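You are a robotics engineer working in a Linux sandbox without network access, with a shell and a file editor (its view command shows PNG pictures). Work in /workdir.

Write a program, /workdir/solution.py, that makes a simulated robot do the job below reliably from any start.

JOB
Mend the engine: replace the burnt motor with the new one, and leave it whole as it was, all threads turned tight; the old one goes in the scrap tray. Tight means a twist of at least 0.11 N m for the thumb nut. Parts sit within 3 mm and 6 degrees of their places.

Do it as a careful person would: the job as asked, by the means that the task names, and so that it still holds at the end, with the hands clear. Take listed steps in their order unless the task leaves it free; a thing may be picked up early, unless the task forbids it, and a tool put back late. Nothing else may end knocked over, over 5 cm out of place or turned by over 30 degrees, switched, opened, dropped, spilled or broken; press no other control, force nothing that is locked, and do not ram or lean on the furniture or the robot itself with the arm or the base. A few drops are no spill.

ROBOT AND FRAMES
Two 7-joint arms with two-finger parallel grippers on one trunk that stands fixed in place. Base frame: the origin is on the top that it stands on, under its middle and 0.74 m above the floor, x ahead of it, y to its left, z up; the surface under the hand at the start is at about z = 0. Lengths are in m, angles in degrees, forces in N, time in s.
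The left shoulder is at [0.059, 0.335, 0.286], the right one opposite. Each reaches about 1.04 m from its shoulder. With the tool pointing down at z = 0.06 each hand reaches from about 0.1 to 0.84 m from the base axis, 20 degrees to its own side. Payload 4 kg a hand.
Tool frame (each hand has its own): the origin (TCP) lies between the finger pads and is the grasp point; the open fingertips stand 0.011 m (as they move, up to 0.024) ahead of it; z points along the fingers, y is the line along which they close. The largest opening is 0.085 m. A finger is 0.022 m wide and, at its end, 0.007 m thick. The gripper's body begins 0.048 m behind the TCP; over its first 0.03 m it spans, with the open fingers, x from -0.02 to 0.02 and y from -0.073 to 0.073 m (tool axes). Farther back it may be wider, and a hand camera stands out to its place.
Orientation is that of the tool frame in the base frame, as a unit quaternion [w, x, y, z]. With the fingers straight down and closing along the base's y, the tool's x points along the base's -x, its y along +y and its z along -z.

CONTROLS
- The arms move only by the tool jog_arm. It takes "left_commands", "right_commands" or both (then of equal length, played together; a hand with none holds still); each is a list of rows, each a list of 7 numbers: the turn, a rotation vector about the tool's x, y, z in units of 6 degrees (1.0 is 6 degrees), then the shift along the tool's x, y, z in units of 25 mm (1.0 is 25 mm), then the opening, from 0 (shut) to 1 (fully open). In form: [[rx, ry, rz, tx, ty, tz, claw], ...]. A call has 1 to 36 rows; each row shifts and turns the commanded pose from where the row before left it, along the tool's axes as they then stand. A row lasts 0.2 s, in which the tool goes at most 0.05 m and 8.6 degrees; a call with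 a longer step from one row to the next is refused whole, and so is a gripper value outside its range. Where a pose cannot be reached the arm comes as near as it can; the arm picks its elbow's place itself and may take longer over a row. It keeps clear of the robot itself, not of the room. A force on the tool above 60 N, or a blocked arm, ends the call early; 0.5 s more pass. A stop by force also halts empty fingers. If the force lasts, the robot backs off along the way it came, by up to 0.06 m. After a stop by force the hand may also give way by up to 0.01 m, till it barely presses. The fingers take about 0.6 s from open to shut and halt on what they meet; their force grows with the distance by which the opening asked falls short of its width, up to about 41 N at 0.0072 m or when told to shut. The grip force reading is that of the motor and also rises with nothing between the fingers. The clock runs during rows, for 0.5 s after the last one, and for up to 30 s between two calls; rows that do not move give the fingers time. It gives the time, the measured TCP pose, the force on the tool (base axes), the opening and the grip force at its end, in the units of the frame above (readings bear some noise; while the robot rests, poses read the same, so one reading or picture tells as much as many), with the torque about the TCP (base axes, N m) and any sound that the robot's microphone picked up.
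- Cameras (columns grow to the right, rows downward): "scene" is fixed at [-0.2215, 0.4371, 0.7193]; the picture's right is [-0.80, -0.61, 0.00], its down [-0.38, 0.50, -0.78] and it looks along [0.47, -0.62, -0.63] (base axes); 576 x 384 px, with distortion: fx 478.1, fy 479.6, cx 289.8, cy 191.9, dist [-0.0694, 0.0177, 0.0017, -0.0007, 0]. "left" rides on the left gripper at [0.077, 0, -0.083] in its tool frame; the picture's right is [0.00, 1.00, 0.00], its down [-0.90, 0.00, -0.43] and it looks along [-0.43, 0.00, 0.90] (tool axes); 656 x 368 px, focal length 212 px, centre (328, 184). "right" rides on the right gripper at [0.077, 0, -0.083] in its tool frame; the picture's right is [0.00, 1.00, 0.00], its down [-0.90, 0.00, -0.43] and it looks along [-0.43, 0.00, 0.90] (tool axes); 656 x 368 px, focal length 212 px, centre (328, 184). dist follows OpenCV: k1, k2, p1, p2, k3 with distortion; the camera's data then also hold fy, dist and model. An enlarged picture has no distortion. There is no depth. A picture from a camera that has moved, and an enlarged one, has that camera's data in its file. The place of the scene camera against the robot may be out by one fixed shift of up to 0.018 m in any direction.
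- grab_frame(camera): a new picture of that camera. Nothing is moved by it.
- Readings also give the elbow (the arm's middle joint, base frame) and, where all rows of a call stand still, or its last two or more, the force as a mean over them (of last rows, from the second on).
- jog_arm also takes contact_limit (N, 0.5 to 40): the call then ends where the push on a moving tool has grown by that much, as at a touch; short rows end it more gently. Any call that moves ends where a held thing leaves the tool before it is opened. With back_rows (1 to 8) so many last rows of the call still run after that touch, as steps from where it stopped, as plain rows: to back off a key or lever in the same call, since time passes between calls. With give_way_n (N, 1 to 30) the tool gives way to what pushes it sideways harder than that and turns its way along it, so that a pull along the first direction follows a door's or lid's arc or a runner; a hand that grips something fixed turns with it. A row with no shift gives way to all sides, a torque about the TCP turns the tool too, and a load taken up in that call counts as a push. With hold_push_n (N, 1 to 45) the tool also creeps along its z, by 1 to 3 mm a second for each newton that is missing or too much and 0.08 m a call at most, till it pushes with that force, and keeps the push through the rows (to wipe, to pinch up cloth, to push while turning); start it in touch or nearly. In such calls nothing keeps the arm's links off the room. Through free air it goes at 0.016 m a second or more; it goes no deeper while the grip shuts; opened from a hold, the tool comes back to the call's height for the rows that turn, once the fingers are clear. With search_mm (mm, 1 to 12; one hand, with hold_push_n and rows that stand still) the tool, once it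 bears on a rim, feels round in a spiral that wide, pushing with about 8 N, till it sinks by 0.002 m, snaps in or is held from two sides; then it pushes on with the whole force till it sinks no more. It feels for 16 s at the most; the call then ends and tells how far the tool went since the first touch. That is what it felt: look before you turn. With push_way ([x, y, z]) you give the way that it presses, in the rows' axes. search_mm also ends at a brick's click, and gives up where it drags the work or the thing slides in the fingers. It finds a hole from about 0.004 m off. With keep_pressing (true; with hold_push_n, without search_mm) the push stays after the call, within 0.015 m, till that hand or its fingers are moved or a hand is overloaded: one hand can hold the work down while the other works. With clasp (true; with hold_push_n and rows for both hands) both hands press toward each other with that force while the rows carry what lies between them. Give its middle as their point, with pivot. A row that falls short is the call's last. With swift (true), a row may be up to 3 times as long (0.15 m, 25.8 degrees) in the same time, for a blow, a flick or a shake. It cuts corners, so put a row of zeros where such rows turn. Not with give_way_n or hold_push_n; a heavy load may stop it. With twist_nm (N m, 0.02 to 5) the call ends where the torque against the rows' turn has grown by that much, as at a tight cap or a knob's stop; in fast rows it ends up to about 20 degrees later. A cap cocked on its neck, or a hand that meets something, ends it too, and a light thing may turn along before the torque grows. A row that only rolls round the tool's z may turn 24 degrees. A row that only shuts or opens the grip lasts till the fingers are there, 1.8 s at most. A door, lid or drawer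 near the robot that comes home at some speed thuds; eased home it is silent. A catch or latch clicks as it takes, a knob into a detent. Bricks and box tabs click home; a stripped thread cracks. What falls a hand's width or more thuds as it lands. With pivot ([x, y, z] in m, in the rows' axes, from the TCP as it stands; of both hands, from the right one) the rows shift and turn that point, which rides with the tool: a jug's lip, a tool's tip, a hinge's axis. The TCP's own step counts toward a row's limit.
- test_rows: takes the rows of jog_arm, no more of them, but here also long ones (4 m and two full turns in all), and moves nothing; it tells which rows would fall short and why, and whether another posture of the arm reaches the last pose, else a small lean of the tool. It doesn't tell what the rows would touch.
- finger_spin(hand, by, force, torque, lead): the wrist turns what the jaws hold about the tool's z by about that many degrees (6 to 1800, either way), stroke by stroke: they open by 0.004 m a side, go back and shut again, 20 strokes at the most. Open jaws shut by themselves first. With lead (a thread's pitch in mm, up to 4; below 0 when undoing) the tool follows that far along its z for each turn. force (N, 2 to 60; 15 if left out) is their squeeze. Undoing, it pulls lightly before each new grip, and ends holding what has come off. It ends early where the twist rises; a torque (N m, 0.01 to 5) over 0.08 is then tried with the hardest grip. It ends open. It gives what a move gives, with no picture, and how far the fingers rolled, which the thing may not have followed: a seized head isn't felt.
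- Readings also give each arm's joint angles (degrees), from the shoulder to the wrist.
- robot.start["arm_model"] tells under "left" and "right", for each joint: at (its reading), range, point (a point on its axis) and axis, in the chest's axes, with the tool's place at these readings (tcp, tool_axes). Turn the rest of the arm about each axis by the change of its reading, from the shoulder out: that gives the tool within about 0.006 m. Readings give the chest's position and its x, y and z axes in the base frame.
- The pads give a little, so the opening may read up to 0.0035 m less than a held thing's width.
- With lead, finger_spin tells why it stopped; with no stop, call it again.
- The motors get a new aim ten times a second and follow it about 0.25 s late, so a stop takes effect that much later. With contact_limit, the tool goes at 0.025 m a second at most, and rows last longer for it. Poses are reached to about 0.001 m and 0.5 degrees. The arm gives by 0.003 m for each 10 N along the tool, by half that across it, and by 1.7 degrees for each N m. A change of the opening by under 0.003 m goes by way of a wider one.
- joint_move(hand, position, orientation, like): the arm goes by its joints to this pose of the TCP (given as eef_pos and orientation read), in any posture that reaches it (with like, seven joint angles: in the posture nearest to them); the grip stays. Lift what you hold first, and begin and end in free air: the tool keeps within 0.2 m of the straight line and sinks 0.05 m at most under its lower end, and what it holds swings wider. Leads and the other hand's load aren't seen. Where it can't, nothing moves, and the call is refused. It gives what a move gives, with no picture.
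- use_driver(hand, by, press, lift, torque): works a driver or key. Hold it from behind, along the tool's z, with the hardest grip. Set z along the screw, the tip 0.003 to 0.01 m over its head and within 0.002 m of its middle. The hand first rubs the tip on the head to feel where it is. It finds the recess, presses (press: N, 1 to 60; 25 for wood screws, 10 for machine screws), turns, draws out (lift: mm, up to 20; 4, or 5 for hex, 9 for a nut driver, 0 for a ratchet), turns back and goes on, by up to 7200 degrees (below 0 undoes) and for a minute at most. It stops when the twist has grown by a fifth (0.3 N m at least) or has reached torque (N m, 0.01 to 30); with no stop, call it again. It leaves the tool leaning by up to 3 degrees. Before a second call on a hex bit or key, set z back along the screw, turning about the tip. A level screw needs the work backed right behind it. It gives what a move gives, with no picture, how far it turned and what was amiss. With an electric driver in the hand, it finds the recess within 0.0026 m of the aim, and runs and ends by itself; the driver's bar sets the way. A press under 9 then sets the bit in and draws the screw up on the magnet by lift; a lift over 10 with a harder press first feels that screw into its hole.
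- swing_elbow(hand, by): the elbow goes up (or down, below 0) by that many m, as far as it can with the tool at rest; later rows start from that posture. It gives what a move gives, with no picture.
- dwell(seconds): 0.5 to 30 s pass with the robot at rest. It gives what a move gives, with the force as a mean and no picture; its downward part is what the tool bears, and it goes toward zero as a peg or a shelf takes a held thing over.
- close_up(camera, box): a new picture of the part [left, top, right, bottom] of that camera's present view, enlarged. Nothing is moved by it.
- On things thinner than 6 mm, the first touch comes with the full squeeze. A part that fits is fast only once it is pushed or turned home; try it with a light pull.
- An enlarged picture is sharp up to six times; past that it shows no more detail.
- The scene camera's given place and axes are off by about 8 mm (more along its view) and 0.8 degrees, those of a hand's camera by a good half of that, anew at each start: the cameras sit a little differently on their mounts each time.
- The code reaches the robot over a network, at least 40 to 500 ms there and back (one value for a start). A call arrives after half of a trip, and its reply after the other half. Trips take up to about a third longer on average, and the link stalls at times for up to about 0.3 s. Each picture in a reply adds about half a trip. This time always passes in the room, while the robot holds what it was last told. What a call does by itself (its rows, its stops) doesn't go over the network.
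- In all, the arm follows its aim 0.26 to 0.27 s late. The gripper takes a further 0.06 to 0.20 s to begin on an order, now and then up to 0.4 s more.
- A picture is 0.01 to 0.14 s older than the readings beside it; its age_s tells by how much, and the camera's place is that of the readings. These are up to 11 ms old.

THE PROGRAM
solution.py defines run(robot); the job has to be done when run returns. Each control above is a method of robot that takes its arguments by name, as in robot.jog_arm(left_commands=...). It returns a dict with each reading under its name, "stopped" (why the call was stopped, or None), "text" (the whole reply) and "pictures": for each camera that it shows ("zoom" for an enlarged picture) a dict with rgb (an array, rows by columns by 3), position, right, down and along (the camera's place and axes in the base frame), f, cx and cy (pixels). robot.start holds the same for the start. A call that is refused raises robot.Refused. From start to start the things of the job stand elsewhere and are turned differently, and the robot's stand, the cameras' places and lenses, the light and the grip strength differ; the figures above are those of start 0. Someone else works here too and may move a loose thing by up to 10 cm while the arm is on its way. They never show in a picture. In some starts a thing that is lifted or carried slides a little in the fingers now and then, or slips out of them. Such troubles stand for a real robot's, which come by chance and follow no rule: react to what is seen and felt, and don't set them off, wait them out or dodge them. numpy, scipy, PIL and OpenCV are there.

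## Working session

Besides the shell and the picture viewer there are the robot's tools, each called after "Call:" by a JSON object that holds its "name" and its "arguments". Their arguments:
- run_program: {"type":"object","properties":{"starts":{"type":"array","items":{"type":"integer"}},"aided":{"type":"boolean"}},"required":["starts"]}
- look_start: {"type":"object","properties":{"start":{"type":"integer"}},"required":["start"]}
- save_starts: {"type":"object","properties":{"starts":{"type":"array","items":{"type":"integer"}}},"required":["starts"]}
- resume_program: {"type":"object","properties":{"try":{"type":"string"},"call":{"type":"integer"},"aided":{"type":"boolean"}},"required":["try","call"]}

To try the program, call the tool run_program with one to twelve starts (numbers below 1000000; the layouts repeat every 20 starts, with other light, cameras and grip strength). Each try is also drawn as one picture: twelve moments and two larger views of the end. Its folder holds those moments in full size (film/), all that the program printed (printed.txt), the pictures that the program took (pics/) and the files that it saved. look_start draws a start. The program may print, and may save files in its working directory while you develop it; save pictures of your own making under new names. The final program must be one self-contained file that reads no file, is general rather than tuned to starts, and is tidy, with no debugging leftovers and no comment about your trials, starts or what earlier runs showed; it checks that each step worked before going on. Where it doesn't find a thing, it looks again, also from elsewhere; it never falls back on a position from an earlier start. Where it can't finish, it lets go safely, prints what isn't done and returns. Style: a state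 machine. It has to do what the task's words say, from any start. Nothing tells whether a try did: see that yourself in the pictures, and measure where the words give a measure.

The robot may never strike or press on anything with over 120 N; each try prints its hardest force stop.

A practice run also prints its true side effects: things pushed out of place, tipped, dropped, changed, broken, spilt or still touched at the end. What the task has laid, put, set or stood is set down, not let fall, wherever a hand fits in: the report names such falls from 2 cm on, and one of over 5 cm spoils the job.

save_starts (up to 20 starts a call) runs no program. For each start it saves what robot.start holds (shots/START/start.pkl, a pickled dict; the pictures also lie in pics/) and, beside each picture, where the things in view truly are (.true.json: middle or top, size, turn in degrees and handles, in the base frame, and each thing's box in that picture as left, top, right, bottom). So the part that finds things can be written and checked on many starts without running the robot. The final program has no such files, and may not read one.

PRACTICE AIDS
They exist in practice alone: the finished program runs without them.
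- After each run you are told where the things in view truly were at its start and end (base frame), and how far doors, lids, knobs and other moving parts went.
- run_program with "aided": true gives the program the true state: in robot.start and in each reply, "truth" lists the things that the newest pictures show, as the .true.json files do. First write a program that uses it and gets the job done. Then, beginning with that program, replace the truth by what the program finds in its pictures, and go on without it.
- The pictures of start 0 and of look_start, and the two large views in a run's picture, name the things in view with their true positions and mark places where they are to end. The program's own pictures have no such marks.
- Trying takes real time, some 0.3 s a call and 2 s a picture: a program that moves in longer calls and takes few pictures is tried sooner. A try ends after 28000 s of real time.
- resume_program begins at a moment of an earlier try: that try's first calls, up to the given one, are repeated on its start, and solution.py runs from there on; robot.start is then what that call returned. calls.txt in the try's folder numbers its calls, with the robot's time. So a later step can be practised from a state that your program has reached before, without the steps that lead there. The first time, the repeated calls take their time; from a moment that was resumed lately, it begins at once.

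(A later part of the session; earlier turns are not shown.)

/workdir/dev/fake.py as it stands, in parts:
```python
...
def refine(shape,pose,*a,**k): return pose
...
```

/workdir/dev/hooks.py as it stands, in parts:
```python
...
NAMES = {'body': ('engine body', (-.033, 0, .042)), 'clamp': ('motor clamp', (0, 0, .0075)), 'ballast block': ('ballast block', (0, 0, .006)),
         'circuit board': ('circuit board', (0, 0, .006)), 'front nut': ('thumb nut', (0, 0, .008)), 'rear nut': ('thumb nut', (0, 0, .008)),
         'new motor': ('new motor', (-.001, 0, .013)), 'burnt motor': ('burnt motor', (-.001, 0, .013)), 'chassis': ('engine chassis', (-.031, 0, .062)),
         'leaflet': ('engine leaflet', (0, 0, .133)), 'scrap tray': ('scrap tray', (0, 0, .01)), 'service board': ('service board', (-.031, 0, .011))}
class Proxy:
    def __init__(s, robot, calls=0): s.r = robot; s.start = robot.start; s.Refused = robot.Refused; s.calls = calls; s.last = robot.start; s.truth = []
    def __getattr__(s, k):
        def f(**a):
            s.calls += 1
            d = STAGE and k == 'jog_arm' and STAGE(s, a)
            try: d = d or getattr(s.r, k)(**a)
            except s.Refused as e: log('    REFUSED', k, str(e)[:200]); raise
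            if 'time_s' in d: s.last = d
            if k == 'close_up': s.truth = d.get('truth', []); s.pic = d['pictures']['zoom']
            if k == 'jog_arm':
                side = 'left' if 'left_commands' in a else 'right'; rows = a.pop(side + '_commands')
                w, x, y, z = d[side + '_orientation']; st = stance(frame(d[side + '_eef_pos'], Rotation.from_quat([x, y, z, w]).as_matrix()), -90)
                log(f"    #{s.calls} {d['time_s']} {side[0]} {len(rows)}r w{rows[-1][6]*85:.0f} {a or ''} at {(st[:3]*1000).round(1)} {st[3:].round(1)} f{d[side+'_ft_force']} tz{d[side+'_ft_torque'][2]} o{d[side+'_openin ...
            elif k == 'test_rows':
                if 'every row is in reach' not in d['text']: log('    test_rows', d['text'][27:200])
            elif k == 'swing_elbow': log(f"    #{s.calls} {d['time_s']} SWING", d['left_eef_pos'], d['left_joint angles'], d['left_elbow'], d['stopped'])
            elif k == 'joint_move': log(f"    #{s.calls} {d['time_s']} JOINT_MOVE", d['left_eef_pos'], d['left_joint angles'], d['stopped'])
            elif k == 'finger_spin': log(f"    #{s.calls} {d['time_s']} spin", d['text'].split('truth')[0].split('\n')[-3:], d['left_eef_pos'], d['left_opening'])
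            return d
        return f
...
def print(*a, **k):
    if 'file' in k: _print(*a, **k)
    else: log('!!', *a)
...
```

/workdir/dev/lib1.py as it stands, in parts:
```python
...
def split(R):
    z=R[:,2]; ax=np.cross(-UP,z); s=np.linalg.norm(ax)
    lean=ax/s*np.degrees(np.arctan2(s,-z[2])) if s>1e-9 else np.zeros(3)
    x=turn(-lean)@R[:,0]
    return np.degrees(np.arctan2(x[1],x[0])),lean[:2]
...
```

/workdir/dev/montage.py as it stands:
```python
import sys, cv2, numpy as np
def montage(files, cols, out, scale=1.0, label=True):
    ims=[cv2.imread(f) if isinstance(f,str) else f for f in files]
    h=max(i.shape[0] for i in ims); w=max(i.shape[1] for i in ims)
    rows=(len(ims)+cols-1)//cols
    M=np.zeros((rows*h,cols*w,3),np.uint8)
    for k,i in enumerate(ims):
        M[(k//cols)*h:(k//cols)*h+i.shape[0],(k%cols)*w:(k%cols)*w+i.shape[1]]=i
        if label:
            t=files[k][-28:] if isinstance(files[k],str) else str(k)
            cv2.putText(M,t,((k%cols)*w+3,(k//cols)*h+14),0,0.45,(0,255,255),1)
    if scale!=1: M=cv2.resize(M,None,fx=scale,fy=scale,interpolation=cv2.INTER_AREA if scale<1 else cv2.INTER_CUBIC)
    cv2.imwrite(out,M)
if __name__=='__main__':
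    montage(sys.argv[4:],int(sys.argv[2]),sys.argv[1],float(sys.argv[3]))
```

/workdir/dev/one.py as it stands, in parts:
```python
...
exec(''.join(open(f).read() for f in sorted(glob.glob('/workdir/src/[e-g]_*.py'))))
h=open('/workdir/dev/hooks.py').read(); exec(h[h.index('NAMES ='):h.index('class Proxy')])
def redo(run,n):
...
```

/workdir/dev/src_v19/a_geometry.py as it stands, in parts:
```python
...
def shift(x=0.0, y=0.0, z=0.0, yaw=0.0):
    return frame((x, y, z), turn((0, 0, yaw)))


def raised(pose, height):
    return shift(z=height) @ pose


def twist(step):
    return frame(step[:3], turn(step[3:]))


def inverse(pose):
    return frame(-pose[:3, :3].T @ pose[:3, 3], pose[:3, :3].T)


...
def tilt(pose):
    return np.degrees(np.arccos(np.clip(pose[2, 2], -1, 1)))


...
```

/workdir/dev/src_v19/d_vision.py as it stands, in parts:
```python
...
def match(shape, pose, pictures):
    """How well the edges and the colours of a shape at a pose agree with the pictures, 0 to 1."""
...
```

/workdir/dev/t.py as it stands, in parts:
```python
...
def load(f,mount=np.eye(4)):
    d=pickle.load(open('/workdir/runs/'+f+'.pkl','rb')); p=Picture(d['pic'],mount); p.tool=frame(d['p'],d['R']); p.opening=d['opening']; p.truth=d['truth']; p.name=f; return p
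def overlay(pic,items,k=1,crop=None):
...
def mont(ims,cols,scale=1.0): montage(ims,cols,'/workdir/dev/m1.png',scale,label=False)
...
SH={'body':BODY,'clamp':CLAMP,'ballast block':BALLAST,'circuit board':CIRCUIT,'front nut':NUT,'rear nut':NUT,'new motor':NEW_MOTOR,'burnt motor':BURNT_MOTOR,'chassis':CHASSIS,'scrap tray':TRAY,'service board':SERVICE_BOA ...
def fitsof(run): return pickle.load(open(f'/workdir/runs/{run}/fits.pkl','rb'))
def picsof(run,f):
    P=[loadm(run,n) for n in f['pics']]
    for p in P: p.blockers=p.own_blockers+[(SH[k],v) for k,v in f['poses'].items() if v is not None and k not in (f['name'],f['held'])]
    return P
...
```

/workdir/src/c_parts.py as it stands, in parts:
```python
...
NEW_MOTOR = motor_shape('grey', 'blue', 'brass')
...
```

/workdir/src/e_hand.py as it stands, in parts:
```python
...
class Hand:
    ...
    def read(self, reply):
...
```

```bash
cd /workdir && python3 dev/brief.py 021_start47 021_start43 021_start45 021_start42 -a | cut -c1-1800; grep -n -A14 "^LAY_ASIDE ballast block #189" runs/021_start43/log.txt | cut -c1-250; grep -B12 "^LAY_ASIDE ballast block #189" runs/021_start43/log.txt | cut -c1-250
```

```text
021_start42 sur:Non fin:new pic:new lay:new lay:new sw uns:fro sw sw lay:fro uns:rea sw lay:rea pic:bod [PICK, body: the hand did not rise (stopped in row 15: the held thing left t #158] fin:bod pic:bod lay:bod pic:cir lay:cir pic:bal lay:bal lay:bal pic:cla lay:cla pic:bur scr:bur mea:new pic:new fit:new mea:new pic:cla fit:cla mea:cla pic:bal fit:bal mea:bal pic:cir fit:cir mea:cir pic:bod fit:bod mea:bod pic:rea fit:rea scr:rea tig:rea mea:rea pic:fro sw sw fit:fro scr:fro tig:fro mea:fro che:Non [MENDED #534] END 1233.8  

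021_start43 sur:Non sw fin:new uns:fro sw sw lay:fro uns:rea sw sw lay:rea pic:bod sw JM lay:bod pic:cir lay:cir pic:bal lay:bal [LAY, ballast block: X (out of reach) #189] lay:bal pic:cla lay:cla pic:bur scr:bur mea:new pic:new lay:new pic:new sw fit:new mea:new pic:cla fit:cla mea:cla fin:cla pic:cla fit:cla mea:cla pic:bal fit:bal mea:bal pic:cir fit:cir mea:cir pic:bod fit:bod mea:bod pic:rea fit:rea scr:rea tig:rea mea:rea pic:fro sw sw fit:fro scr:fro tig:fro mea:fro che:Non sw [MENDED #613] END 1259.5  

021_start45 sur:Non sw fin:new uns:fro sw lay:fro uns:rea sw lay:rea pic:bod sw sw lay:bod pic:cir sw JM lay:cir pic:bal lay:bal pic:cla lay:cla pic:bur scr:bur scr:bur mea:new pic:new lay:new [LAY, new motor: it has slipped out of the fingers #261] fin:new mea:new pic:new lay:new lay:new sw sw pic:new sw fit:new mea:new sw pic:new fit:new fit:new mea:new pic:new fit:new fit:new mea:new pic:new fit:new mea:new pic:cla fit:cla mea:cla pic:bal [PICK, ballast block: the fingers did not close on it #458] fin:bal pic:bal fit:bal mea:bal pic:cir fit:cir mea:cir pic:bod fit:bod mea:bod pic:rea fit:rea scr:rea tig:rea mea:rea pic:fro fit:fro scr:fro tig:fro mea:fro che:Non [MENDED #681] END 1410.3  

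021_start47 sur:Non sw fin:new uns:fro sw sw lay:fro lay:fro uns:rea sw lay:rea pic:bod sw lay:bod pic:cir lay:cir pic:bal lay:bal pic:cla lay:cla pic:bur scr:bur mea:new pic:new sw lay:new lay:new lay:new sw pic:new sw fit:new mea:new pic:new fit:new fit:new mea:new pic:new fit:new mea:new pic:new fit:new mea:new pic:new fit:new fit:new mea:new pic:new fit:new mea:new pic:new fit:new mea:new pic:new fit:new mea:new pic:cla fit:cla mea:cla pic:bal fit:bal mea:bal pic:cir fit:cir mea:cir pic:bod fit:bod mea:bod pic:rea fit:rea scr:rea tig:rea mea:rea pic:fro sw fit:fro scr:fro tig:fro mea:fro che:Non [MENDED #774] END 1453.3  

183:LAY_ASIDE ballast block #189 t 432.2
184-    #192 438.0 l 17r w0  at [462.5 476.9  55.5] [-89.6   0.2   0.1] f[0.0, -0.7, -3.2] tz0.0 o34.0 q[-10, 37, 15, 109, -15, 36, 124] 
185-    #193 439.1 l 1r w0  at [461.2 480.2  62.7] [-90.2  -0.4   0.1] f[-0.3, -0.7, -2.7] tz-0.03 o34.0 q[-11, 36, 15, 109, -15, 37, 125] 
186-!! LAY_ASIDE, ballast block: the hand did not get there (out of reach)
187-RECOVER ballast block #193 t 439.1
188-    #194 440.1 l 1r w0  at [461.3 479.3  61.8] [-90.2  -0.4   0.2] f[-0.4, 0.5, -3.3] tz-0.02 o34.0 q[-10, 36, 15, 109, -15, 37, 125] 
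189-LAY_ASIDE ballast block #194 t 440.1
190-    #197 441.8 l 1r w0  at [460.9 479.1  60.6] [-89.6   0.1   0.2] f[0.9, 0.4, -3.3] tz0.01 o34.0 q[-10, 36, 15, 109, -15, 37, 124] 
191-  FIT check_hold ballast block pics [198] n 1 marks [0.57] [460.6 478.8  41.6] yaw -89.7 tilt 0.3 | ERR [-0.4 -0.2 -0.4] true yaw -90.0 tilt 1 cpu 0.1
192-  FIT check_hold ballast block pics [198] n 1431 marks [0.62, 0.62, 0.62] [460.4 478.8  41.6] yaw -89.8 tilt 0.4 | ERR [-0.6 -0.2 -0.4] true yaw -90.0 tilt 1 cpu 0.1
193-  HELD ballast block stayed True ready True | was [460.8 478.8  41.6] yaw -89.6 tilt 0.3 | ERR [-0.2 -0.2 -0.4] true yaw -90.0 tilt 1 | now  ERR [-0.6 -0.2 -0.4] tr
194-    #199 444.6 l 6r w0 {'contact_limit': 5} at [460.9 479.6  32.7] [-89.6   0.2  -0.3] f[-1.0, -0.2, -3.6] tz-0.05 o34.0 q[-11, 40, 14, 110, -17, 32, 126] 
195-    #200 446.6 l 10r w0 {'contact_limit': 4} at [462.  480.4  25.4] [-89.6  -0.3  -0.3] f[0.3, 0.3, -1.2] tz0.02 o34.0 q[-12, 40, 13, 110, -17, 31, 126] stopped in row 6 (left hand): the force on the tool changed by as much as was asked; the comm
196-    #201 448.0 l 1r w50  at [461.  479.3  25.4] [-89.7  -0.2  -0.4] f[-0.3, -0.4, 0.0] tz0.01 o50.2 q[-12, 40, 13, 111, -17, 31, 126] 
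197-    #202 452.3 l 17r w50 {'contact_limit': 7} at [461.2 480.4 110. ] [-89.7  -0.2  -0.4] f[-0.8, 0.1, -0.2] tz0.0 o50.2 q[-10, 31, 16, 107, -12, 44, 122] 
    #178 411.4 l 1r w46  at [518.4 478.   26.8] [-89.7   0.2   0. ] f[-0.6, 0.4, -0.8] tz-0.02 o46.5 q[-6, 45, 18, 100, -21, 39, 126] 
    #179 415.7 l 17r w46 {'contact_limit': 7} at [518.8 478.7 111.6] [-89.7   0.2   0. ] f[0.4, 0.6, -0.6] tz0.02 o46.5 q[-5, 36, 21, 96, -16, 50, 122] 
  FIT confirm circuit board pics [180] n 328 marks [0.81, 0.81, 0.37] [517.8 478.2   6.2] yaw -89.7 tilt 0.1 | ERR [-0.2  0.2  0.2] true yaw -90.0 tilt 0 cpu 0.2
PICK ballast block #180 t 415.7
    #183 422.0 l 18r w50  at [177.4  19.7 142.7] [-89.8   0.2   0. ] f[-0.3, 0.1, -0.4] tz0.0 o49.5 q[65, 17, -5, 121, 2, 42, 18] 
  FIT confirm ballast block pics [184] n 328 marks [0.93, 0.93, 0.58] [178.8  18.9  80.1] yaw -89.2 tilt 0.1 | ERR [-1.2 -0.1  0.1] true yaw -89.0 tilt 0 cpu 0.2
    #185 425.3 l 9r w50 {'contact_limit': 6} at [178.7  17.3 101.4] [-89.2   0.2   0.2] f[-0.1, -0.6, -0.2] tz0.0 o49.5 q[65, 23, -5, 124, 3, 34, 17] 
    #186 426.4 l 1r w50  at [179.7  18.5  99.1] [-89.2   0.1   0.1] f[-0.3, -0.4, 0.2] tz0.01 o49.5 q[65, 23, -5, 124, 3, 33, 17] 
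    #187 427.4 l 1r w50  at [178.5  18.5  99. ] [-89.2   0.1   0.1] f[0.2, 0.1, -0.1] tz0.0 o49.5 q[65, 23, -5, 124, 3, 33, 17] 
    #188 429.1 l 1r w0  at [178.9  19.2  99.1] [-89.4   0.1  -0.4] f[0.1, 0.1, 1.0] tz0.05 o34.0 q[66, 23, -4, 124, 4, 33, 16] 
    #189 432.2 l 11r w0 {'contact_limit': 7} at [177.9  19.2 155.1] [-89.4   0.1  -0.4] f[0.7, 0.4, -2.9] tz-0.01 o34.0 q[65, 16, -6, 120, 3, 44, 17] 
  HOLD 0.034 True [-0.3  0.  25. ] [ 0.  0. -0.]
LAY_ASIDE ballast block #189 t 432.2
```

```bash
cd /workdir && awk '/^SCRAP/{f=1} f' runs/021_start47/log.txt | grep -v "FIT check_hold" | awk '/^PICK clamp/{exit} 1' | sed 's/ q\[.*\] / /; s/ (left hand): the force on the tool changed by as much as was asked; the comm.*//; s/ cpu.*//' | cut -c1-215 | sed -n 18,150p
```

```text
    #265 530.6 l 1r w80  at [268.  302.  113.2] [-138.4   -9.7   11.4] f[-0.7, 0.1, -0.1] tz-0.03 o80.3 
  FIT confirm new motor pics [266] n 328 marks [0.47, 0.47, 0.46] [251.4 289.1  13.5] yaw -48.4 tilt 0.0 | ERR [4.4 3.1 0.5] true yaw -49.0 tilt 0
    #267 535.4 l 17r w80 {'contact_limit': 6} at [253.8 291.5  31.3] [-138.4  -10.3   11.2] f[0.2, -0.3, -0.1] tz0.0 o80.3 
    #268 537.2 l 1r w0  at [253.9 291.6  31.5] [-138.4  -10.1   11.1] f[0.7, 0.6, -0.1] tz-0.02 o64.1 
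    #269 538.7 l 3r w0 {'contact_limit': 7} at [254.3 291.6  47. ] [-138.4  -10.3   11.2] f[-0.2, 0.0, -0.4] tz-0.01 o64.1 
    #270 541.1 SWING [0.2544, 0.2918, 0.0472] [-16.9, 30.0, -17.0, 141.2, -4.0, 21.4, 143.5] [0.2578, 0.3961, 0.6496] None
  HOLD 0.064 False [-1.   3.6 31. ] [-90. -15.  -0.]
LAY_ASIDE new motor #270 t 541.1
    #273 544.2 l 9r w0  at [329.8 453.7  66.2] [-89.7 -15.    0.1] f[0.7, -0.2, -1.8] tz-0.01 o64.1 
  HELD new motor stayed False ready False | was [329.8 450.2  48.2] yaw 0.3 tilt 0.2 | ERR [-0.2  5.2  0.2] true yaw 0.0 tilt 0 | now  ERR [ 0.3  0.9 -1.7] tr
LAY_ASIDE new motor #274 t 544.2
    #277 552.5 l 31r w0  at [331.7 431.7  63.3] [89.7 36.2 -0.3] f[-0.5, -0.6, -1.0] tz0.01 o64.1 
  HELD new motor stayed False ready False | was [331.3 446.1  47.6] yaw 179.8 tilt 0.3 | ERR [-0.7  0.1 -1.4] true yaw 179.0 tilt 21 | now  ERR [-0.5 -0.7 -2. ] tr
LAY_ASIDE new motor #278 t 552.5
    #279 558.6 SWING [0.3312, 0.4318, 0.0636] [37.0, 38.3, 28.0, 138.5, 51.6, 23.5, -153.2] [0.2731, 0.1759, 0.6164] None
    #282 566.3 l 31r w0  at [331.9 454.2  67.8] [-89.8 -14.5  -0.4] f[0.5, 1.3, -1.1] tz-0.02 o64.1 
  HELD new motor stayed True ready False | was [332.3 447.6  47.6] yaw -0.1 tilt 0.4 | ERR [ 0.3  1.6 -1.4] true yaw 0.0 tilt 1 | now  ERR [ 0.4  0.2 -1. ] tr
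    #284 568.9 l 6r w0 {'contact_limit': 5} at [330.2 454.8  39.2] [-89.7 -14.   -0. ] f[-0.3, 0.1, -0.4] tz0.04 o64.1 
    #285 570.7 l 10r w0 {'contact_limit': 4} at [329.9 455.2  32. ] [-89.7 -14.   -0. ] f[-0.2, -0.2, 1.2] tz-0.02 o64.1 stopped in row 5
    #286 571.8 l 1r w80  at [329.9 455.1  32. ] [-89.7 -14.   -0. ] f[-0.4, -0.2, -0.1] tz0.02 o79.7 
    #287 576.0 l 17r w80 {'contact_limit': 7} at [330.2 477.5 114.8] [-89.7 -14.   -0. ] f[0.3, -0.6, -0.2] tz-0.04 o80.4 
  FIT confirm new motor pics [288] n 328 marks [0.6, 0.6, 0.6] [330.2 447.1  13. ] yaw 0.1 tilt 0.1 | ERR [0.2 0.1 0. ] true yaw 0.0 tilt 0
PICK new motor #288 t 576.0
    #289 579.4 SWING [0.3301, 0.4772, 0.1145] [-57.1, 25.7, -23.0, 120.6, -2.3, 43.7, 127.0] [0.1522, 0.4867, 0.6662] None
    #292 583.4 l 14r w40  at [330.5 446.8 118.3] [-0.1 -0.  -0.2] f[-0.3, -0.5, 0.1] tz0.02 o40.1 
  FIT confirm new motor pics [293] n 328 marks [0.64, 0.64, 0.3] [330.3 446.9  13.1] yaw 0.0 tilt 0.1 | ERR [ 0.3 -0.1  0.1] true yaw 0.0 tilt 0
    #294 588.3 l 18r w40 {'contact_limit': 6} at [330.  445.4  30.4] [ 0.3 -0.1 -0.1] f[-1.4, 0.9, -0.5] tz0.0 o40.1 
    #295 589.3 l 1r w40  at [331.6 447.8  32.1] [-0.2  0.3  0.2] f[-0.3, 0.4, 0.3] tz-0.01 o40.1 
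    #296 590.2 l 1r w40  at [331.5 446.5  33.2] [ 0.2 -0.1 -0.1] f[-0.2, 0.2, 0.1] tz-0.02 o40.5 
    #297 591.3 l 1r w40  at [330.5 447.4  32.3] [-0.2 -0.1 -0.1] f[0.4, -0.3, -0.5] tz0.01 o39.9 
    #298 592.7 l 1r w0  at [330.5 447.5  32.2] [-0.2 -0.1 -0.1] f[0.1, -0.5, 0.0] tz0.01 o24.0 
    #299 594.0 l 3r w0 {'contact_limit': 7} at [331.6 448.1  47.9] [-0.3 -0.1 -0.1] f[0.2, -0.2, -0.6] tz0.03 o24.0 
  HOLD 0.024 True [-0.8  0.  32.1] [ 0.  0. -0.]
FIT new motor #299 t 594.0
    #301 598.5 l 16r w0  at [184.5 -35.6 159.5] [-89.6  -0.2   0.1] f[0.4, 0.0, -0.7] tz0.0 o24.0 
    #302 599.5 l 1r w0  at [181.2 -28.8 161.3] [-89.5  -0.2   0.1] f[-0.1, -0.5, -1.4] tz-0.01 o24.0 
  HELD new motor stayed True ready True | was [181.2 -28.6 142.2] yaw -89.5 tilt 0.3 | ERR [ 0.2 -0.6  0.2] true yaw -89.0 tilt 0 | now  ERR [ 0.5  0.7 -1.2] tr
    #304 604.1 l 16r w0 {'contact_limit': 5} at [179.5 -32.4  84. ] [-90.1  -0.2   0.1] f[0.1, 0.3, 0.2] tz0.03 o24.0 
    #305 605.0 l 1r w0  at [180.7 -32.1  84.3] [-89.6  -0.6  -0.2] f[-0.2, 0.4, -0.8] tz-0.05 o24.0 
    #306 606.7 l 4r w0 {'contact_limit': 5} at [180.3 -32.   78.7] [-89.5  -0.6  -0.2] f[0.3, 0.3, -1.1] tz-0.01 o24.0 stopped in row 4
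    #307 618.2 l 2r w0 {'hold_push_n': 8, 'search_mm': 3} at [179.8 -29.6  75.1] [-89.4  -0.8   0.3] f[0.1, -0.5, -0.3] tz0.03 o24.0 stopped in row 2 (left hand): it sank and bears again, or is held from two sides; 
    #308 619.6 l 1r w40  at [179.8 -28.9  75. ] [-89.4  -0.8   0.3] f[0.4, 0.0, -0.7] tz0.02 o40.1 
MEASURE new motor #308 t 619.6
    #309 621.6 l 6r w40 {'contact_limit': 7} at [180.7 -29.6 104.8] [-89.4  -0.8   0.3] f[0.5, 0.2, 0.3] tz0.01 o40.1 
    #312 624.0 l 3r w85  at [130.  -29.7 192.4] [-90.2   0.3  -0. ] f[0.2, 0.3, 0.1] tz-0.02 o85.1 
    #316 626.2 l 3r w85  at [234.4 -33.8 192. ] [-89.8  -0.    0.3] f[0.1, 0.1, 0.2] tz-0.01 o85.1 
    #317 627.2 l 1r w85  at [230.7 -31.6 193.8] [-89.8  -0.1  -0.6] f[0.4, 1.2, -0.6] tz-0.03 o85.1 
  FIT confirm chassis pics [313, 318] n 76 marks [0.69, 0.69, 0.27] [180.4   0.5  62.1] yaw -89.4 tilt 0.2 | ERR [ 0.4 -0.5  0.1] true yaw -89.0 tilt 0
  FIT confirm new motor pics [313, 318] n 76 marks [0.6, 0.58, 0.38] [180.8 -29.3  54.7] yaw -90.1 tilt 4.7 | ERR [ 0.8 -0.3 -1.3] true yaw -89.0 tilt 0
PICK new motor #318 t 627.2
    #321 630.2 l 3r w40  at [184.8 -27.6 134. ] [-90.2  -2.2   4.3] f[-0.2, -0.5, 0.9] tz0.05 o40.4 
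  FIT confirm new motor pics [322] n 328 marks [0.67, 0.67, 0.67] [180.1 -29.4  54.8] yaw -88.9 tilt 4.7 | ERR [ 0.1 -0.4 -1.2] true yaw -89.0 tilt 0
    #323 634.1 l 13r w40 {'contact_limit': 6} at [180.8 -28.6  76.5] [-89.2  -2.2   4.4] f[0.1, 0.3, 0.8] tz-0.01 o40.4 
    #324 635.1 l 1r w40  at [181.8 -29.6  73.8] [-88.6  -2.6   4.1] f[0.2, 1.1, -0.2] tz0.03 o40.4 
    #325 636.4 l 1r w0  at [181.7 -29.6  74. ] [-88.6  -2.6   4. ] f[-0.6, 0.0, 0.0] tz-0.01 o24.5 
    #326 638.2 l 5r w0 {'contact_limit': 7} at [180.9 -29.4  98.6] [-88.6  -2.6   4. ] f[-0.5, 0.1, -0.7] tz0.0 o24.5 
  HOLD 0.024 True [-0.1  0.  32.3] [ 0.  0. -0.]
FIT new motor #326 t 638.2
    #327 639.6 l 3r w0 {'contact_limit': 7} at [182.1 -29.6 113.1] [-88.6  -2.6   4.1] f[0.4, -0.6, -0.4] tz0.03 o24.5 
    #329 641.1 l 2r w0  at [180.5 -30.7 160.5] [-89.7  -0.2  -0. ] f[-0.3, -0.5, -0.8] tz-0.03 o24.5 
  HELD new motor stayed False ready True | was [180.5 -29.8 141.2] yaw -89.7 tilt 0.2 | ERR [-0.5 -0.8 -1.8] true yaw -90.0 tilt 4 | now  ERR [-0.2  0.5 -1.9] tr
FIT new motor #330 t 641.1
    #332 642.9 l 1r w0  at [180.9 -31.7 162.1] [-89.4  -2.3  -0.2] f[1.2, 0.2, -0.4] tz-0.05 o24.5 
  HELD new motor stayed True ready True | was [181.3 -30.2 142.6] yaw -89.2 tilt 0.3 | ERR [ 0.3  0.8 -1.4] true yaw -89.0 tilt 4 | now  ERR [ 0.3  0.9 -1.4] tr
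    #334 647.4 l 16r w0 {'contact_limit': 5} at [178.6 -31.1  84.7] [-89.4  -2.2  -0.1] f[-0.6, -0.4, -1.2] tz0.01 o24.5 
    #335 648.4 l 1r w0  at [180.7 -31.7  84.4] [-89.8  -2.2   0.7] f[-0.3, -0.3, -0.5] tz0.01 o24.5 
    #336 649.4 l 1r w0  at [179.7 -30.8  83.2] [-89.4  -2.2  -0.1] f[-0.7, -0.2, -1.2] tz0.02 o24.5 
    #337 650.3 l 1r w0  at [180.9 -31.7  83.1] [-89.4  -2.6   0.3] f[-0.6, 0.5, -0.6] tz0.0 o24.5 
    #338 651.2 l 1r w0  at [180.9 -31.4  83.7] [-89.4  -2.3  -0. ] f[0.2, 0.2, -1.0] tz0.0 o24.5 
    #339 652.8 l 4r w0 {'contact_limit': 5} at [181.8 -30.5  77.3] [-89.4  -2.3  -0. ] f[1.6, -0.4, 1.2] tz0.01 o24.5 stopped in row 4
    #340 665.9 l 2r w0 {'hold_push_n': 8, 'search_mm': 3} at [179.3 -32.3  73.4] [-89.5  -2.1   0.6] f[0.6, -3.0, -0.2] tz0.01 o23.9 stopped in row 2 (left hand): it sank and bears again, or is held from two sides; 
    #341 667.1 l 1r w40  at [179.4 -31.1  73.7] [-89.5  -2.1   0.6] f[-0.8, 0.8, -0.2] tz-0.02 o40.1 
MEASURE new motor #341 t 667.1
    #342 669.1 l 6r w40 {'contact_limit': 7} at [179.7 -30.5 103.9] [-89.5  -2.2   0.7] f[-0.2, -0.2, 0.1] tz0.04 o40.1 
    #345 671.2 l 3r w85  at [131.3 -29.5 195.7] [-90.    0.3   0.2] f[0.3, -0.2, 0.5] tz-0.02 o85.1 
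    #346 672.1 l 1r w85  at [130.7 -30.5 191.8] [-89.8   0.   -0.2] f[-0.7, -0.5, -0.6] tz0.02 o85.1 
    #350 674.4 l 3r w85  at [230.  -28.7 191.9] [-90.4   0.    0.2] f[0.4, -0.1, -1.0] tz0.0 o85.1 
  FIT confirm chassis pics [347, 351] n 76 marks [0.69, 0.69, 0.69] [179.6  -2.4  62.6] yaw -89.6 tilt 0.4 | ERR [ 0.6 -0.4  0.6] true yaw -90.0 tilt 0
  FIT confirm new motor pics [347, 351] n 76 marks [0.58, 0.57, 0.57] [180.4 -31.6  53.9] yaw -90.1 tilt 2.4 | ERR [ 1.4 -0.6 -2.1] true yaw -90.0 tilt 0
PICK new motor #351 t 674.4
    #354 677.3 l 3r w40  at [182.4 -32.9 132.7] [-90.2  -1.9   1.4] f[0.4, 0.2, 0.4] tz0.02 o40.4 
    #355 678.3 l 1r w40  at [181.7 -30.2 134.7] [-90.2  -1.9   1.4] f[0.6, -0.1, -0.4] tz-0.03 o40.4 
  FIT confirm new motor pics [356] n 328 marks [0.7, 0.7, 0.7] [179.4 -31.5  54. ] yaw -89.3 tilt 2.4 | ERR [ 0.4 -0.5 -2. ] true yaw -90.0 tilt 0
    #357 682.2 l 13r w40 {'contact_limit': 6} at [181.4 -33.   74. ] [-89.2  -1.6   2.3] f[-0.3, 0.0, -0.5] tz0.02 o40.4 
    #358 683.2 l 1r w40  at [180.3 -32.2  73.3] [-89.2  -1.7   1.5] f[0.3, -1.0, -0.2] tz-0.02 o40.4 
    #359 684.5 l 1r w0  at [180.3 -32.2  73.5] [-89.2  -1.7   1.5] f[-0.1, -0.7, 0.0] tz-0.01 o24.1 
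    #360 688.4 l 15r w0 {'contact_limit': 7} at [179.8 -30.8 147.5] [-89.2  -1.7   1.5] f[0.9, 0.5, -1.0] tz-0.01 o24.1 
  HOLD 0.024 True [ 0.3  0.  32.4] [ 0.  0. -0.]
FIT new motor #360 t 688.4
    #361 689.3 l 1r w0 {'contact_limit': 7} at [180.4 -31.1 152.4] [-89.2  -1.7   1.5] f[-0.2, -0.4, -1.4] tz-0.02 o24.1 
    #363 690.7 l 1r w0  at [179.6 -33.1 163.2] [-89.6  -0.5  -0.3] f[-0.2, -0.6, -0.8] tz-0.01 o24.1 
  HELD new motor stayed True ready True | was [179.7 -32.  143.7] yaw -89.6 tilt 0.6 | ERR [ 0.7 -0.  -2.3] true yaw -90.0 tilt 2 | now  ERR [ 0.7  0.4 -2.2] tr
    #365 695.2 l 16r w0 {'contact_limit': 5} at [178.5 -34.   83.3] [-89.7  -0.6   0.2] f[0.3, -0.1, -0.8] tz-0.01 o24.1 
    #366 696.4 l 1r w0  at [180.  -34.4  84.4] [-89.6  -0.4  -0.1] f[-0.8, 0.2, -1.4] tz0.03 o24.1 
    #367 698.1 l 5r w0 {'contact_limit': 5} at [181.  -33.1  77.5] [-89.5  -0.3  -0.2] f[-0.7, 1.3, 0.6] tz0.01 o24.1 stopped in row 5
    #368 710.3 l 2r w0 {'hold_push_n': 8, 'search_mm': 3} at [178.8 -28.8  73. ] [-89.7  -1.5   0.6] f[1.5, 2.0, 1.1] tz-0.01 o24.1 stopped in row 2 (left hand): it sank and bears again, or is held from two sides; 
    #369 711.4 l 1r w40  at [177.8 -29.4  73. ] [-89.7  -1.6   0.6] f[0.5, 0.2, -0.7] tz0.03 o40.1 
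MEASURE new motor #369 t 711.4
    #370 713.4 l 6r w40 {'contact_limit': 7} at [177.2 -29.4 102.8] [-89.7  -1.6   0.6] f[0.4, -0.1, 0.5] tz0.02 o40.1 
    #373 715.9 l 3r w85  at [128.9 -32.9 191.6] [-89.8  -0.2  -0.1] f[-0.4, -0.1, 0.4] tz-0.02 o85.3 
    #377 718.3 l 3r w85  at [230.8 -36.6 192.6] [-90.    0.1   0.2] f[0.0, -0.7, -0.6] tz0.02 o85.3 
    #378 719.3 l 1r w85  at [229.4 -32.5 193.9] [-90.    0.1   0.1] f[-0.5, -0.2, -0.4] tz-0.01 o85.3 
  FIT confirm chassis pics [374, 379] n 76 marks [0.69, 0.69, 0.25] [179.5   1.7  62.9] yaw -89.7 tilt 0.3 | ERR [ 0.5 -0.3  0.9] true yaw -90.0 tilt 0
  FIT confirm new motor pics [374, 379] n 76 marks [0.58, 0.57, 0.52] [179.8 -28.9  55. ] yaw -90.7 tilt 4.5 | ERR [ 0.8 -0.9 -1. ] true yaw -90.0 tilt 0
PICK new motor #379 t 719.3
    #382 722.2 l 3r w40  at [184.9 -24.6 134.2] [-91.2  -2.6   3.3] f[0.1, 0.1, 0.1] tz0.03 o40.8 
  FIT confirm new motor pics [383] n 328 marks [0.66, 0.66, 0.66] [178.9 -28.7  55.1] yaw -89.2 tilt 4.4 | ERR [-0.1 -0.7 -0.9] true yaw -90.0 tilt 0
    #384 726.1 l 13r w40 {'contact_limit': 6} at [180.8 -27.7  76.1] [-89.3  -2.9   3.7] f[-0.3, -0.5, -0.2] tz0.02 o40.8 
    #385 727.0 l 1r w40  at [178.8 -29.8  74.4] [-89.1  -3.2   3. ] f[0.4, -0.1, -0.2] tz-0.01 o40.8 
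    #386 728.0 l 1r w40  at [179.5 -28.4  74.7] [-89.7  -2.7   3.3] f[0.8, -0.5, 0.5] tz0.01 o40.8 
    #387 729.3 l 1r w0  at [179.6 -28.7  74.7] [-89.6  -2.3   3.7] f[0.0, -0.5, 0.4] tz0.02 o24.5 
    #388 730.9 l 4r w0 {'contact_limit': 7} at [182.4 -27.3  94.6] [-89.7  -2.3   3.7] f[-0.1, -0.4, -0.2] tz0.01 o24.5 
  HOLD 0.024 True [-0.   0.  32.6] [ 0.  0. -0.]
FIT new motor #388 t 730.9
    #389 733.9 l 11r w0 {'contact_limit': 7} at [182.5 -28.5 149.5] [-89.6  -2.3   3.7] f[0.9, -0.2, 0.0] tz-0.02 o24.5 
    #391 735.3 l 1r w0  at [180.1 -29.9 162.1] [-89.7  -0.6  -0.3] f[0.2, -0.4, -1.0] tz0.0 o24.5 
  HELD new motor stayed True ready True | was [180.2 -29.2 142.5] yaw -89.7 tilt 0.7 | ERR [ 0.2 -0.2 -0.5] true yaw -90.0 tilt 4 | now  ERR [ 0.3  0.  -0.5] tr
    #393 739.9 l 16r w0 {'contact_limit': 5} at [177.3 -26.6  86. ] [-89.7  -0.8   0.2] f[0.1, -0.6, 1.1] tz-0.03 o24.5 
    #394 740.9 l 1r w0  at [180.1 -30.1  84.5] [-89.7  -0.1   0.1] f[-0.2, 0.7, 0.0] tz0.01 o24.5 
    #395 742.1 l 1r w0  at [179.2 -29.   84.2] [-90.2  -0.5  -0.2] f[0.6, -0.7, -0.2] tz0.0 o24.5 
    #396 743.0 l 1r w0  at [180.2 -28.3  85.3] [-89.7  -0.5  -0.2] f[0.2, 0.8, -1.5] tz-0.01 o24.5 
    #397 744.0 l 1r w0  at [179.2 -30.6  85. ] [-89.7  -0.5   0.5] f[0.5, 0.8, 0.8] tz0.04 o24.5 
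    #398 745.7 l 5r w0 {'contact_limit': 5} at [180.4 -30.   78.4] [-89.7  -0.5   0.5] f[-0.8, 0.3, 1.8] tz-0.01 o24.5 stopped in row 5
    #399 763.0 l 2r w0 {'hold_push_n': 8, 'search_mm': 3} at [180.4 -29.8  74.1] [-91.1  -0.6   1.1] f[-7.3, 3.1, 9.0] tz0.01 o24.0 
    #400 765.0 l 1r w40  at [180.3 -29.9  74. ] [-91.1  -0.8   1.1] f[0.1, 0.2, 0.0] tz-0.03 o40.0 
MEASURE new motor #400 t 765.0
    #401 767.0 l 6r w40 {'contact_limit': 7} at [184.2 -30.  102.2] [-90.2  -0.4   0.9] f[0.1, 0.2, 0.1] tz-0.01 o40.0 
    #404 768.9 l 3r w85  at [229.5 -27.8 192. ] [-90.3  -0.2  -0.4] f[-0.6, -0.1, 0.1] tz0.0 o85.1 
    #408 771.1 l 3r w85  at [131.1 -27.8 191.3] [-90.1   0.2  -0.1] f[0.4, -0.2, 0.1] tz0.0 o85.1 
  FIT confirm chassis pics [405, 409] n 76 marks [0.68, 0.68, 0.46] [179.9   1.   62.7] yaw -91.1 tilt 0.5 | ERR [ 0.9 -1.   0.7] true yaw -91.0 tilt 0
  FIT confirm new motor pics [405, 409] n 76 marks [0.59, 0.59, 0.55] [180.2 -29.2  55. ] yaw -92.3 tilt 4.6 | ERR [ 1.2 -1.2 -1. ] true yaw -91.0 tilt 0
PICK new motor #409 t 771.1
    #412 774.2 l 3r w40  at [184.5 -26.7 135.9] [-92.   -2.6   4. ] f[1.0, -0.2, 0.3] tz0.0 o40.2 
```

```bash
cd /workdir && cat > /tmp/v.py <<'E'
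exec(open('/workdir/dev/t.py').read())
run='021_start47'; ims=[]
for n in (318,322):
    f=[f for f in fitsof(run) if f['pics'][-1]==n and f['name']=='new motor'][-1]
    home=f['poses']['chassis']@shift(z=0.043)
    for p in picsof(run,f)[-1:]:
        for items in ([(NEW_MOTOR,f['found'][0][1])],[(NEW_MOTOR,refine(NEW_MOTOR,home,[p],(3,3,.1,.1,.1,3)))]):
            ims.append(overlay(p,items,k=3 if n==318 else 2,crop=(700,620)))
mont(ims,2)
E
python3 /tmp/v.py
```

```text
(no output)
```

View /workdir/dev/m1.png

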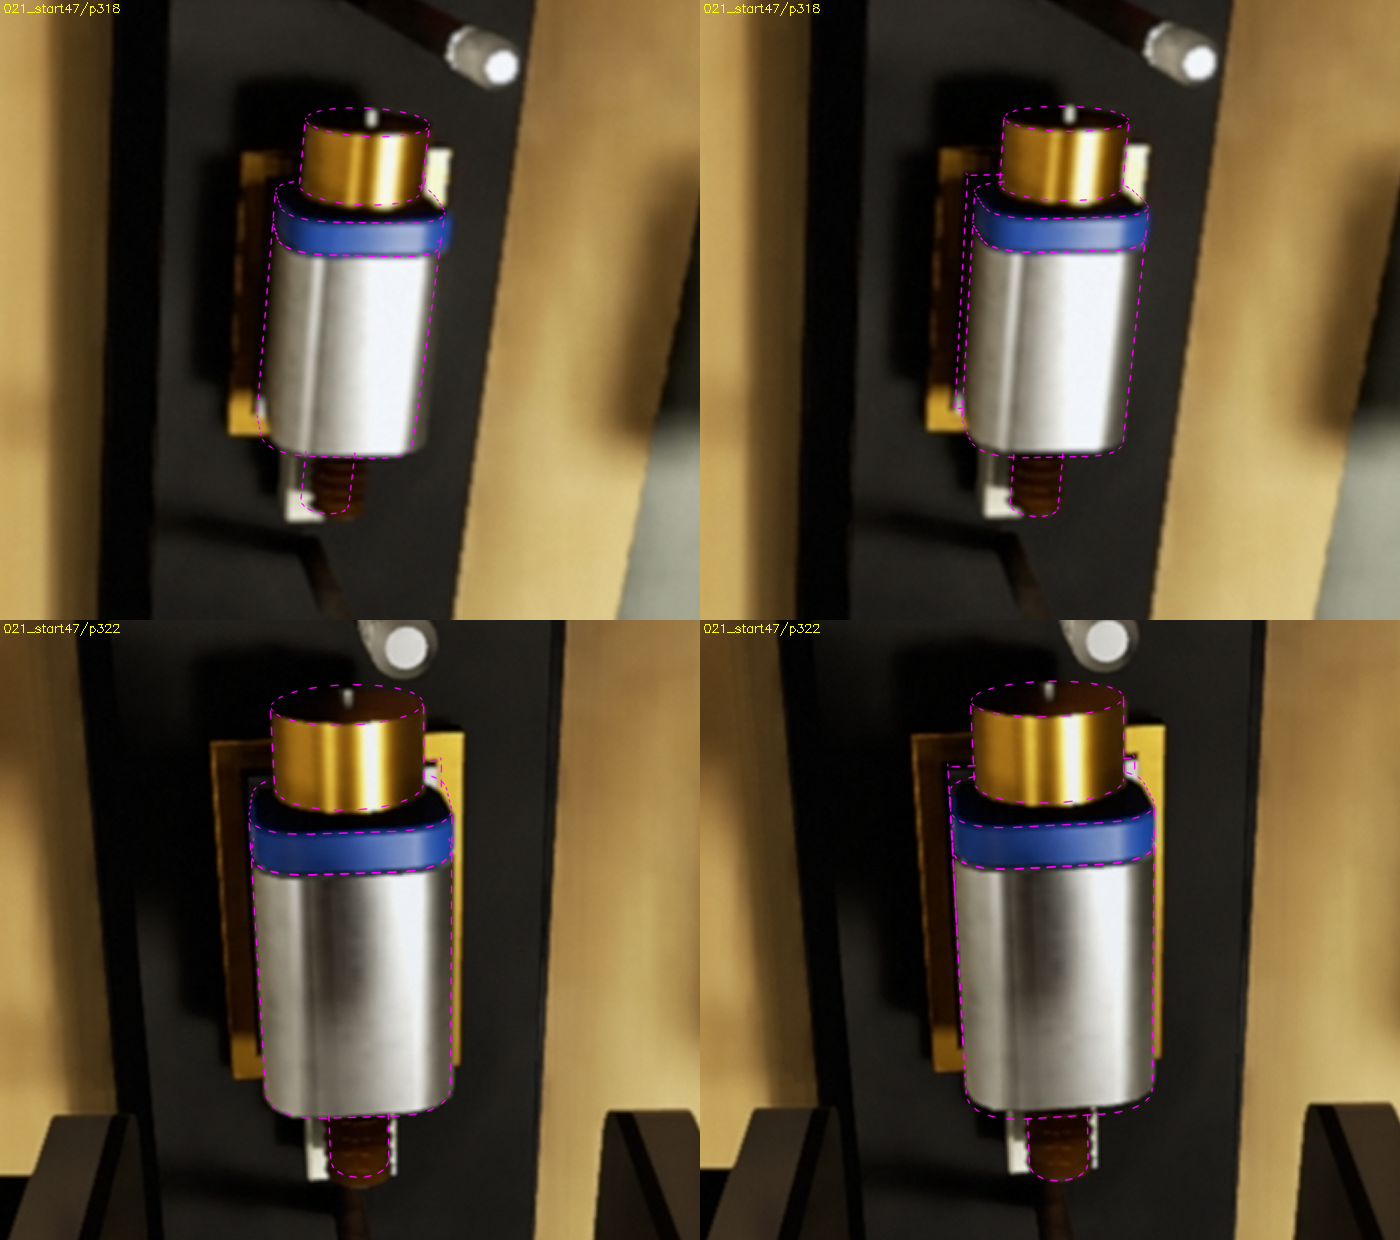

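```bash
cd /workdir && cat > dev/seatstat.py <<'E'
exec(open('/workdir/dev/t.py').read())
HOME={'new motor':.043,'clamp':.059,'ballast block':.074,'circuit board':.086,'body':.043}
h=open('/workdir/dev/hooks.py').read(); exec(h[h.index('NAMES ='):h.index('class Proxy')])
rows=[]
for run in sum((sorted(glob.glob('/workdir/runs/'+a)) for a in sys.argv[1:]),[]):
  run=run.split('/')[-1]
  for f in fitsof(run):
    if tuple(f['freedom'])!=(3,3,3,2,3,4) or f['name'] not in HOME: continue
    P=picsof(run,f); S=SH[f['name']]; home=f['poses']['chassis']@shift(z=HOME[f['name']]); m,q=f['found'][0]
    name,c=NAMES[f['name']]; tr=[t for t in P[-1].truth if t['name']==name]
    def flat(h): p=refine(S,h,P,(2,2,.3,.3,.3,2),0.0015); return match(S,p,P),p
    ms,ps=flat(home); m2,_=flat(raised(home,-.0025)); m3,_=flat(home@shift(.02)@twist([0,0,0,0,-3.6,0])@shift(-.02)); m4,_=flat(home@shift(0,.012)@twist([0,0,0,6,0,0])@shift(0,-.012))
    s=inverse(home)@q; s2=inverse(home)@ps
    rows.append((f['name'],run,f['pics'][-1],m,ms,m2,m3,m4,s[2,3]*1000,tilt(s),np.hypot(*s[:2,3])*1000,np.hypot(*s2[:2,3])*1000,tr[0]['centre'][2] if tr else 0,tr[0]['tilt'] if tr else -1))
pickle.dump(rows,open('/tmp/seat_%s.pkl'%sys.argv[1][:3],'wb'))
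E
(OMP_NUM_THREADS=1 python3 dev/seatstat.py '021*' & OMP_NUM_THREADS=1 python3 dev/seatstat.py '019*' '015*'; wait); python3 - <<'E'
import pickle,numpy as np
R=pickle.load(open('/tmp/seat_021.pkl','rb'))+pickle.load(open('/tmp/seat_019.pkl','rb'))
for n in ('new motor','clamp','ballast block','circuit board','body'):
    r=[x for x in R if x[0]==n]; a=np.array([x[3:] for x in r]); print(n,len(r))
    for k,l in ((1,'seated'),(2,'2.5mm'),(3,'pitch'),(4,'roll')): print('   ',l,'minus free',np.percentile(a[:,k]-a[:,0],[0,10,50,90,100]).round(2))
    print('    z',np.percentile(a[:,5],[0,10,50,90,100]).round(1),'tilt',np.percentile(a[:,6],[50,90,100]).round(1),'xy',np.percentile(a[:,7],[50,90,100]).round(1),'xy seated',np.percentile(a[:,8],[50,90,100]).round(1))
    for x in r:
        if abs(x[8])>1.4 or x[9]>3.3 or x[10]>2.1 or x[3]<.45: print('      ',x[1],x[2],np.round(x[3:12],2),x[12:])
E
```

```text
new motor 48
    seated minus free [-0.51 -0.02  0.01  0.04  0.06]
    2.5mm minus free [-0.53 -0.04 -0.01  0.02  0.06]
    pitch minus free [-0.52 -0.07 -0.04 -0.01  0.01]
    roll minus free [-0.53 -0.05 -0.    0.04  0.06]
    z [-2.9 -2.3 -0.5  0.2  3.4] tilt [2.5 4.2 5.5] xy [ 0.8  1.4 11.7] xy seated [0.4 0.6 1.4]
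       021_start45 338 [ 0.55  0.61  0.56  0.56  0.62 -2.41  3.16  0.67  0.29] (0.056, 0)
       021_start45 368 [ 0.57  0.61  0.59  0.56  0.62 -2.88  4.02  0.32  0.26] (0.056, 0)
       021_start45 400 [ 0.57  0.62  0.58  0.56  0.62 -2.62  4.22  0.18  0.44] (0.056, 0)
       021_start47 318 [ 0.6   0.59  0.55  0.54  0.58 -1.45  4.59  0.87  0.29] (0.056, 0)
       021_start47 351 [ 0.58  0.59  0.58  0.55  0.54 -2.83  2.14  0.6   0.38] (0.056, 0)
       021_start47 379 [ 0.58  0.6   0.56  0.54  0.59 -2.    4.34  1.3   0.66] (0.056, 0)
       021_start47 409 [ 0.59  0.59  0.57  0.55  0.58 -1.84  4.33  0.65  0.5 ] (0.056, 0)
       021_start47 442 [ 0.57  0.6   0.58  0.57  0.58 -2.91  3.02  0.57  0.56] (0.056, 0)
       021_start47 473 [ 0.58  0.59  0.57  0.55  0.57 -2.    4.    1.03  0.56] (0.056, 0)
       021_start47 498 [ 0.58  0.58  0.57  0.54  0.58 -2.21  4.09  0.75  0.44] (0.056, 0)
       021_start52 246 [ 0.66  0.66  0.61  0.58  0.62 -0.26  4.96  1.16  0.53] (0.056, 0)
       021_start54 305 [ 0.59  0.6   0.58  0.56  0.56 -0.5   3.69  1.42  0.16] (0.056, 0)
       019_start21 306 [ 0.65  0.65  0.63  0.59  0.64 -0.74  3.48  0.97  0.29] (0.056, 0)
       019_start22 277 [ 0.68  0.65  0.65  0.6   0.65 -0.88  3.97  1.32  0.1 ] (0.056, 0)
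       019_start22 302 [ 0.66  0.64  0.62  0.57  0.64 -0.53  4.17  1.15  0.3 ] (0.056, 0)
       019_start33 263 [0.61 0.65 0.62 0.6  0.65 0.62 5.51 1.46 0.44] (0.056, 0)
       019_start33 292 [ 0.65  0.64  0.62  0.58  0.63 -0.47  3.8   0.82  0.59] (0.056, 0)
       015_start13 418 [ 0.56  0.04  0.03  0.04  0.03  3.4   1.61 11.68  1.39] (0.06, 0)
       015_start7 306 [ 0.57  0.6   0.56  0.53  0.6  -2.27  3.19  0.53  0.2 ] (0.056, 0)
       015_start7 333 [ 0.58  0.59  0.57  0.55  0.58 -2.1   3.55  0.63  0.19] (0.056, 0)
clamp 32
    seated minus free [-0.08 -0.    0.    0.    0.01]
    2.5mm minus free [-0.09 -0.01 -0.    0.    0.  ]
    pitch minus free [-0.17 -0.16 -0.15 -0.12 -0.08]
    roll minus free [-0.11 -0.03 -0.02 -0.01  0.  ]
    z [-0.8 -0.3  0.1  0.7  1.1] tilt [0.6 1.  3.9] xy [ 0.7  0.9 10.9] xy seated [0.8 0.9 3.3]
       021_start43 325 [ 0.18  0.1   0.09  0.1   0.07  0.99  3.94 10.87  3.32] (0.115, 56)
ballast block 30
    seated minus free [-0. -0.  0.  0.  0.]
    2.5mm minus free [-0.01 -0.01 -0.01 -0.   -0.  ]
    pitch minus free [-0.23 -0.21 -0.2  -0.18 -0.17]
    roll minus free [-0.09 -0.08 -0.06 -0.04 -0.03]
    z [-0.9 -0.7 -0.4  0.   0.4] tilt [0.4 0.6 0.8] xy [0.9 1.1 1.3] xy seated [0.8 1.1 1.2]
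circuit board 28
    seated minus free [-0. -0. -0.  0.  0.]
    2.5mm minus free [-0.01 -0.    0.    0.01  0.01]
    pitch minus free [-0.15 -0.13 -0.11 -0.09 -0.08]
    roll minus free [-0.03 -0.02 -0.01 -0.    0.  ]
    z [-0.9 -0.7 -0.5 -0.2 -0.1] tilt [0.5 0.8 0.9] xy [0.9 1.2 1.6] xy seated [0.9 1.1 1.4]
body 27
    seated minus free [-0.01 -0.    0.    0.01  0.03]
    2.5mm minus free [-0.09 -0.05 -0.03 -0.02  0.01]
    pitch minus free [-0.23 -0.22 -0.19 -0.15 -0.14]
    roll minus free [-0.49 -0.46 -0.41 -0.35 -0.32]
    z [-1.  -0.8 -0.5  0.2  0.5] tilt [0.3 0.8 0.9] xy [0.8 1.5 1.7] xy seated [0.7 1.2 1.5]
```

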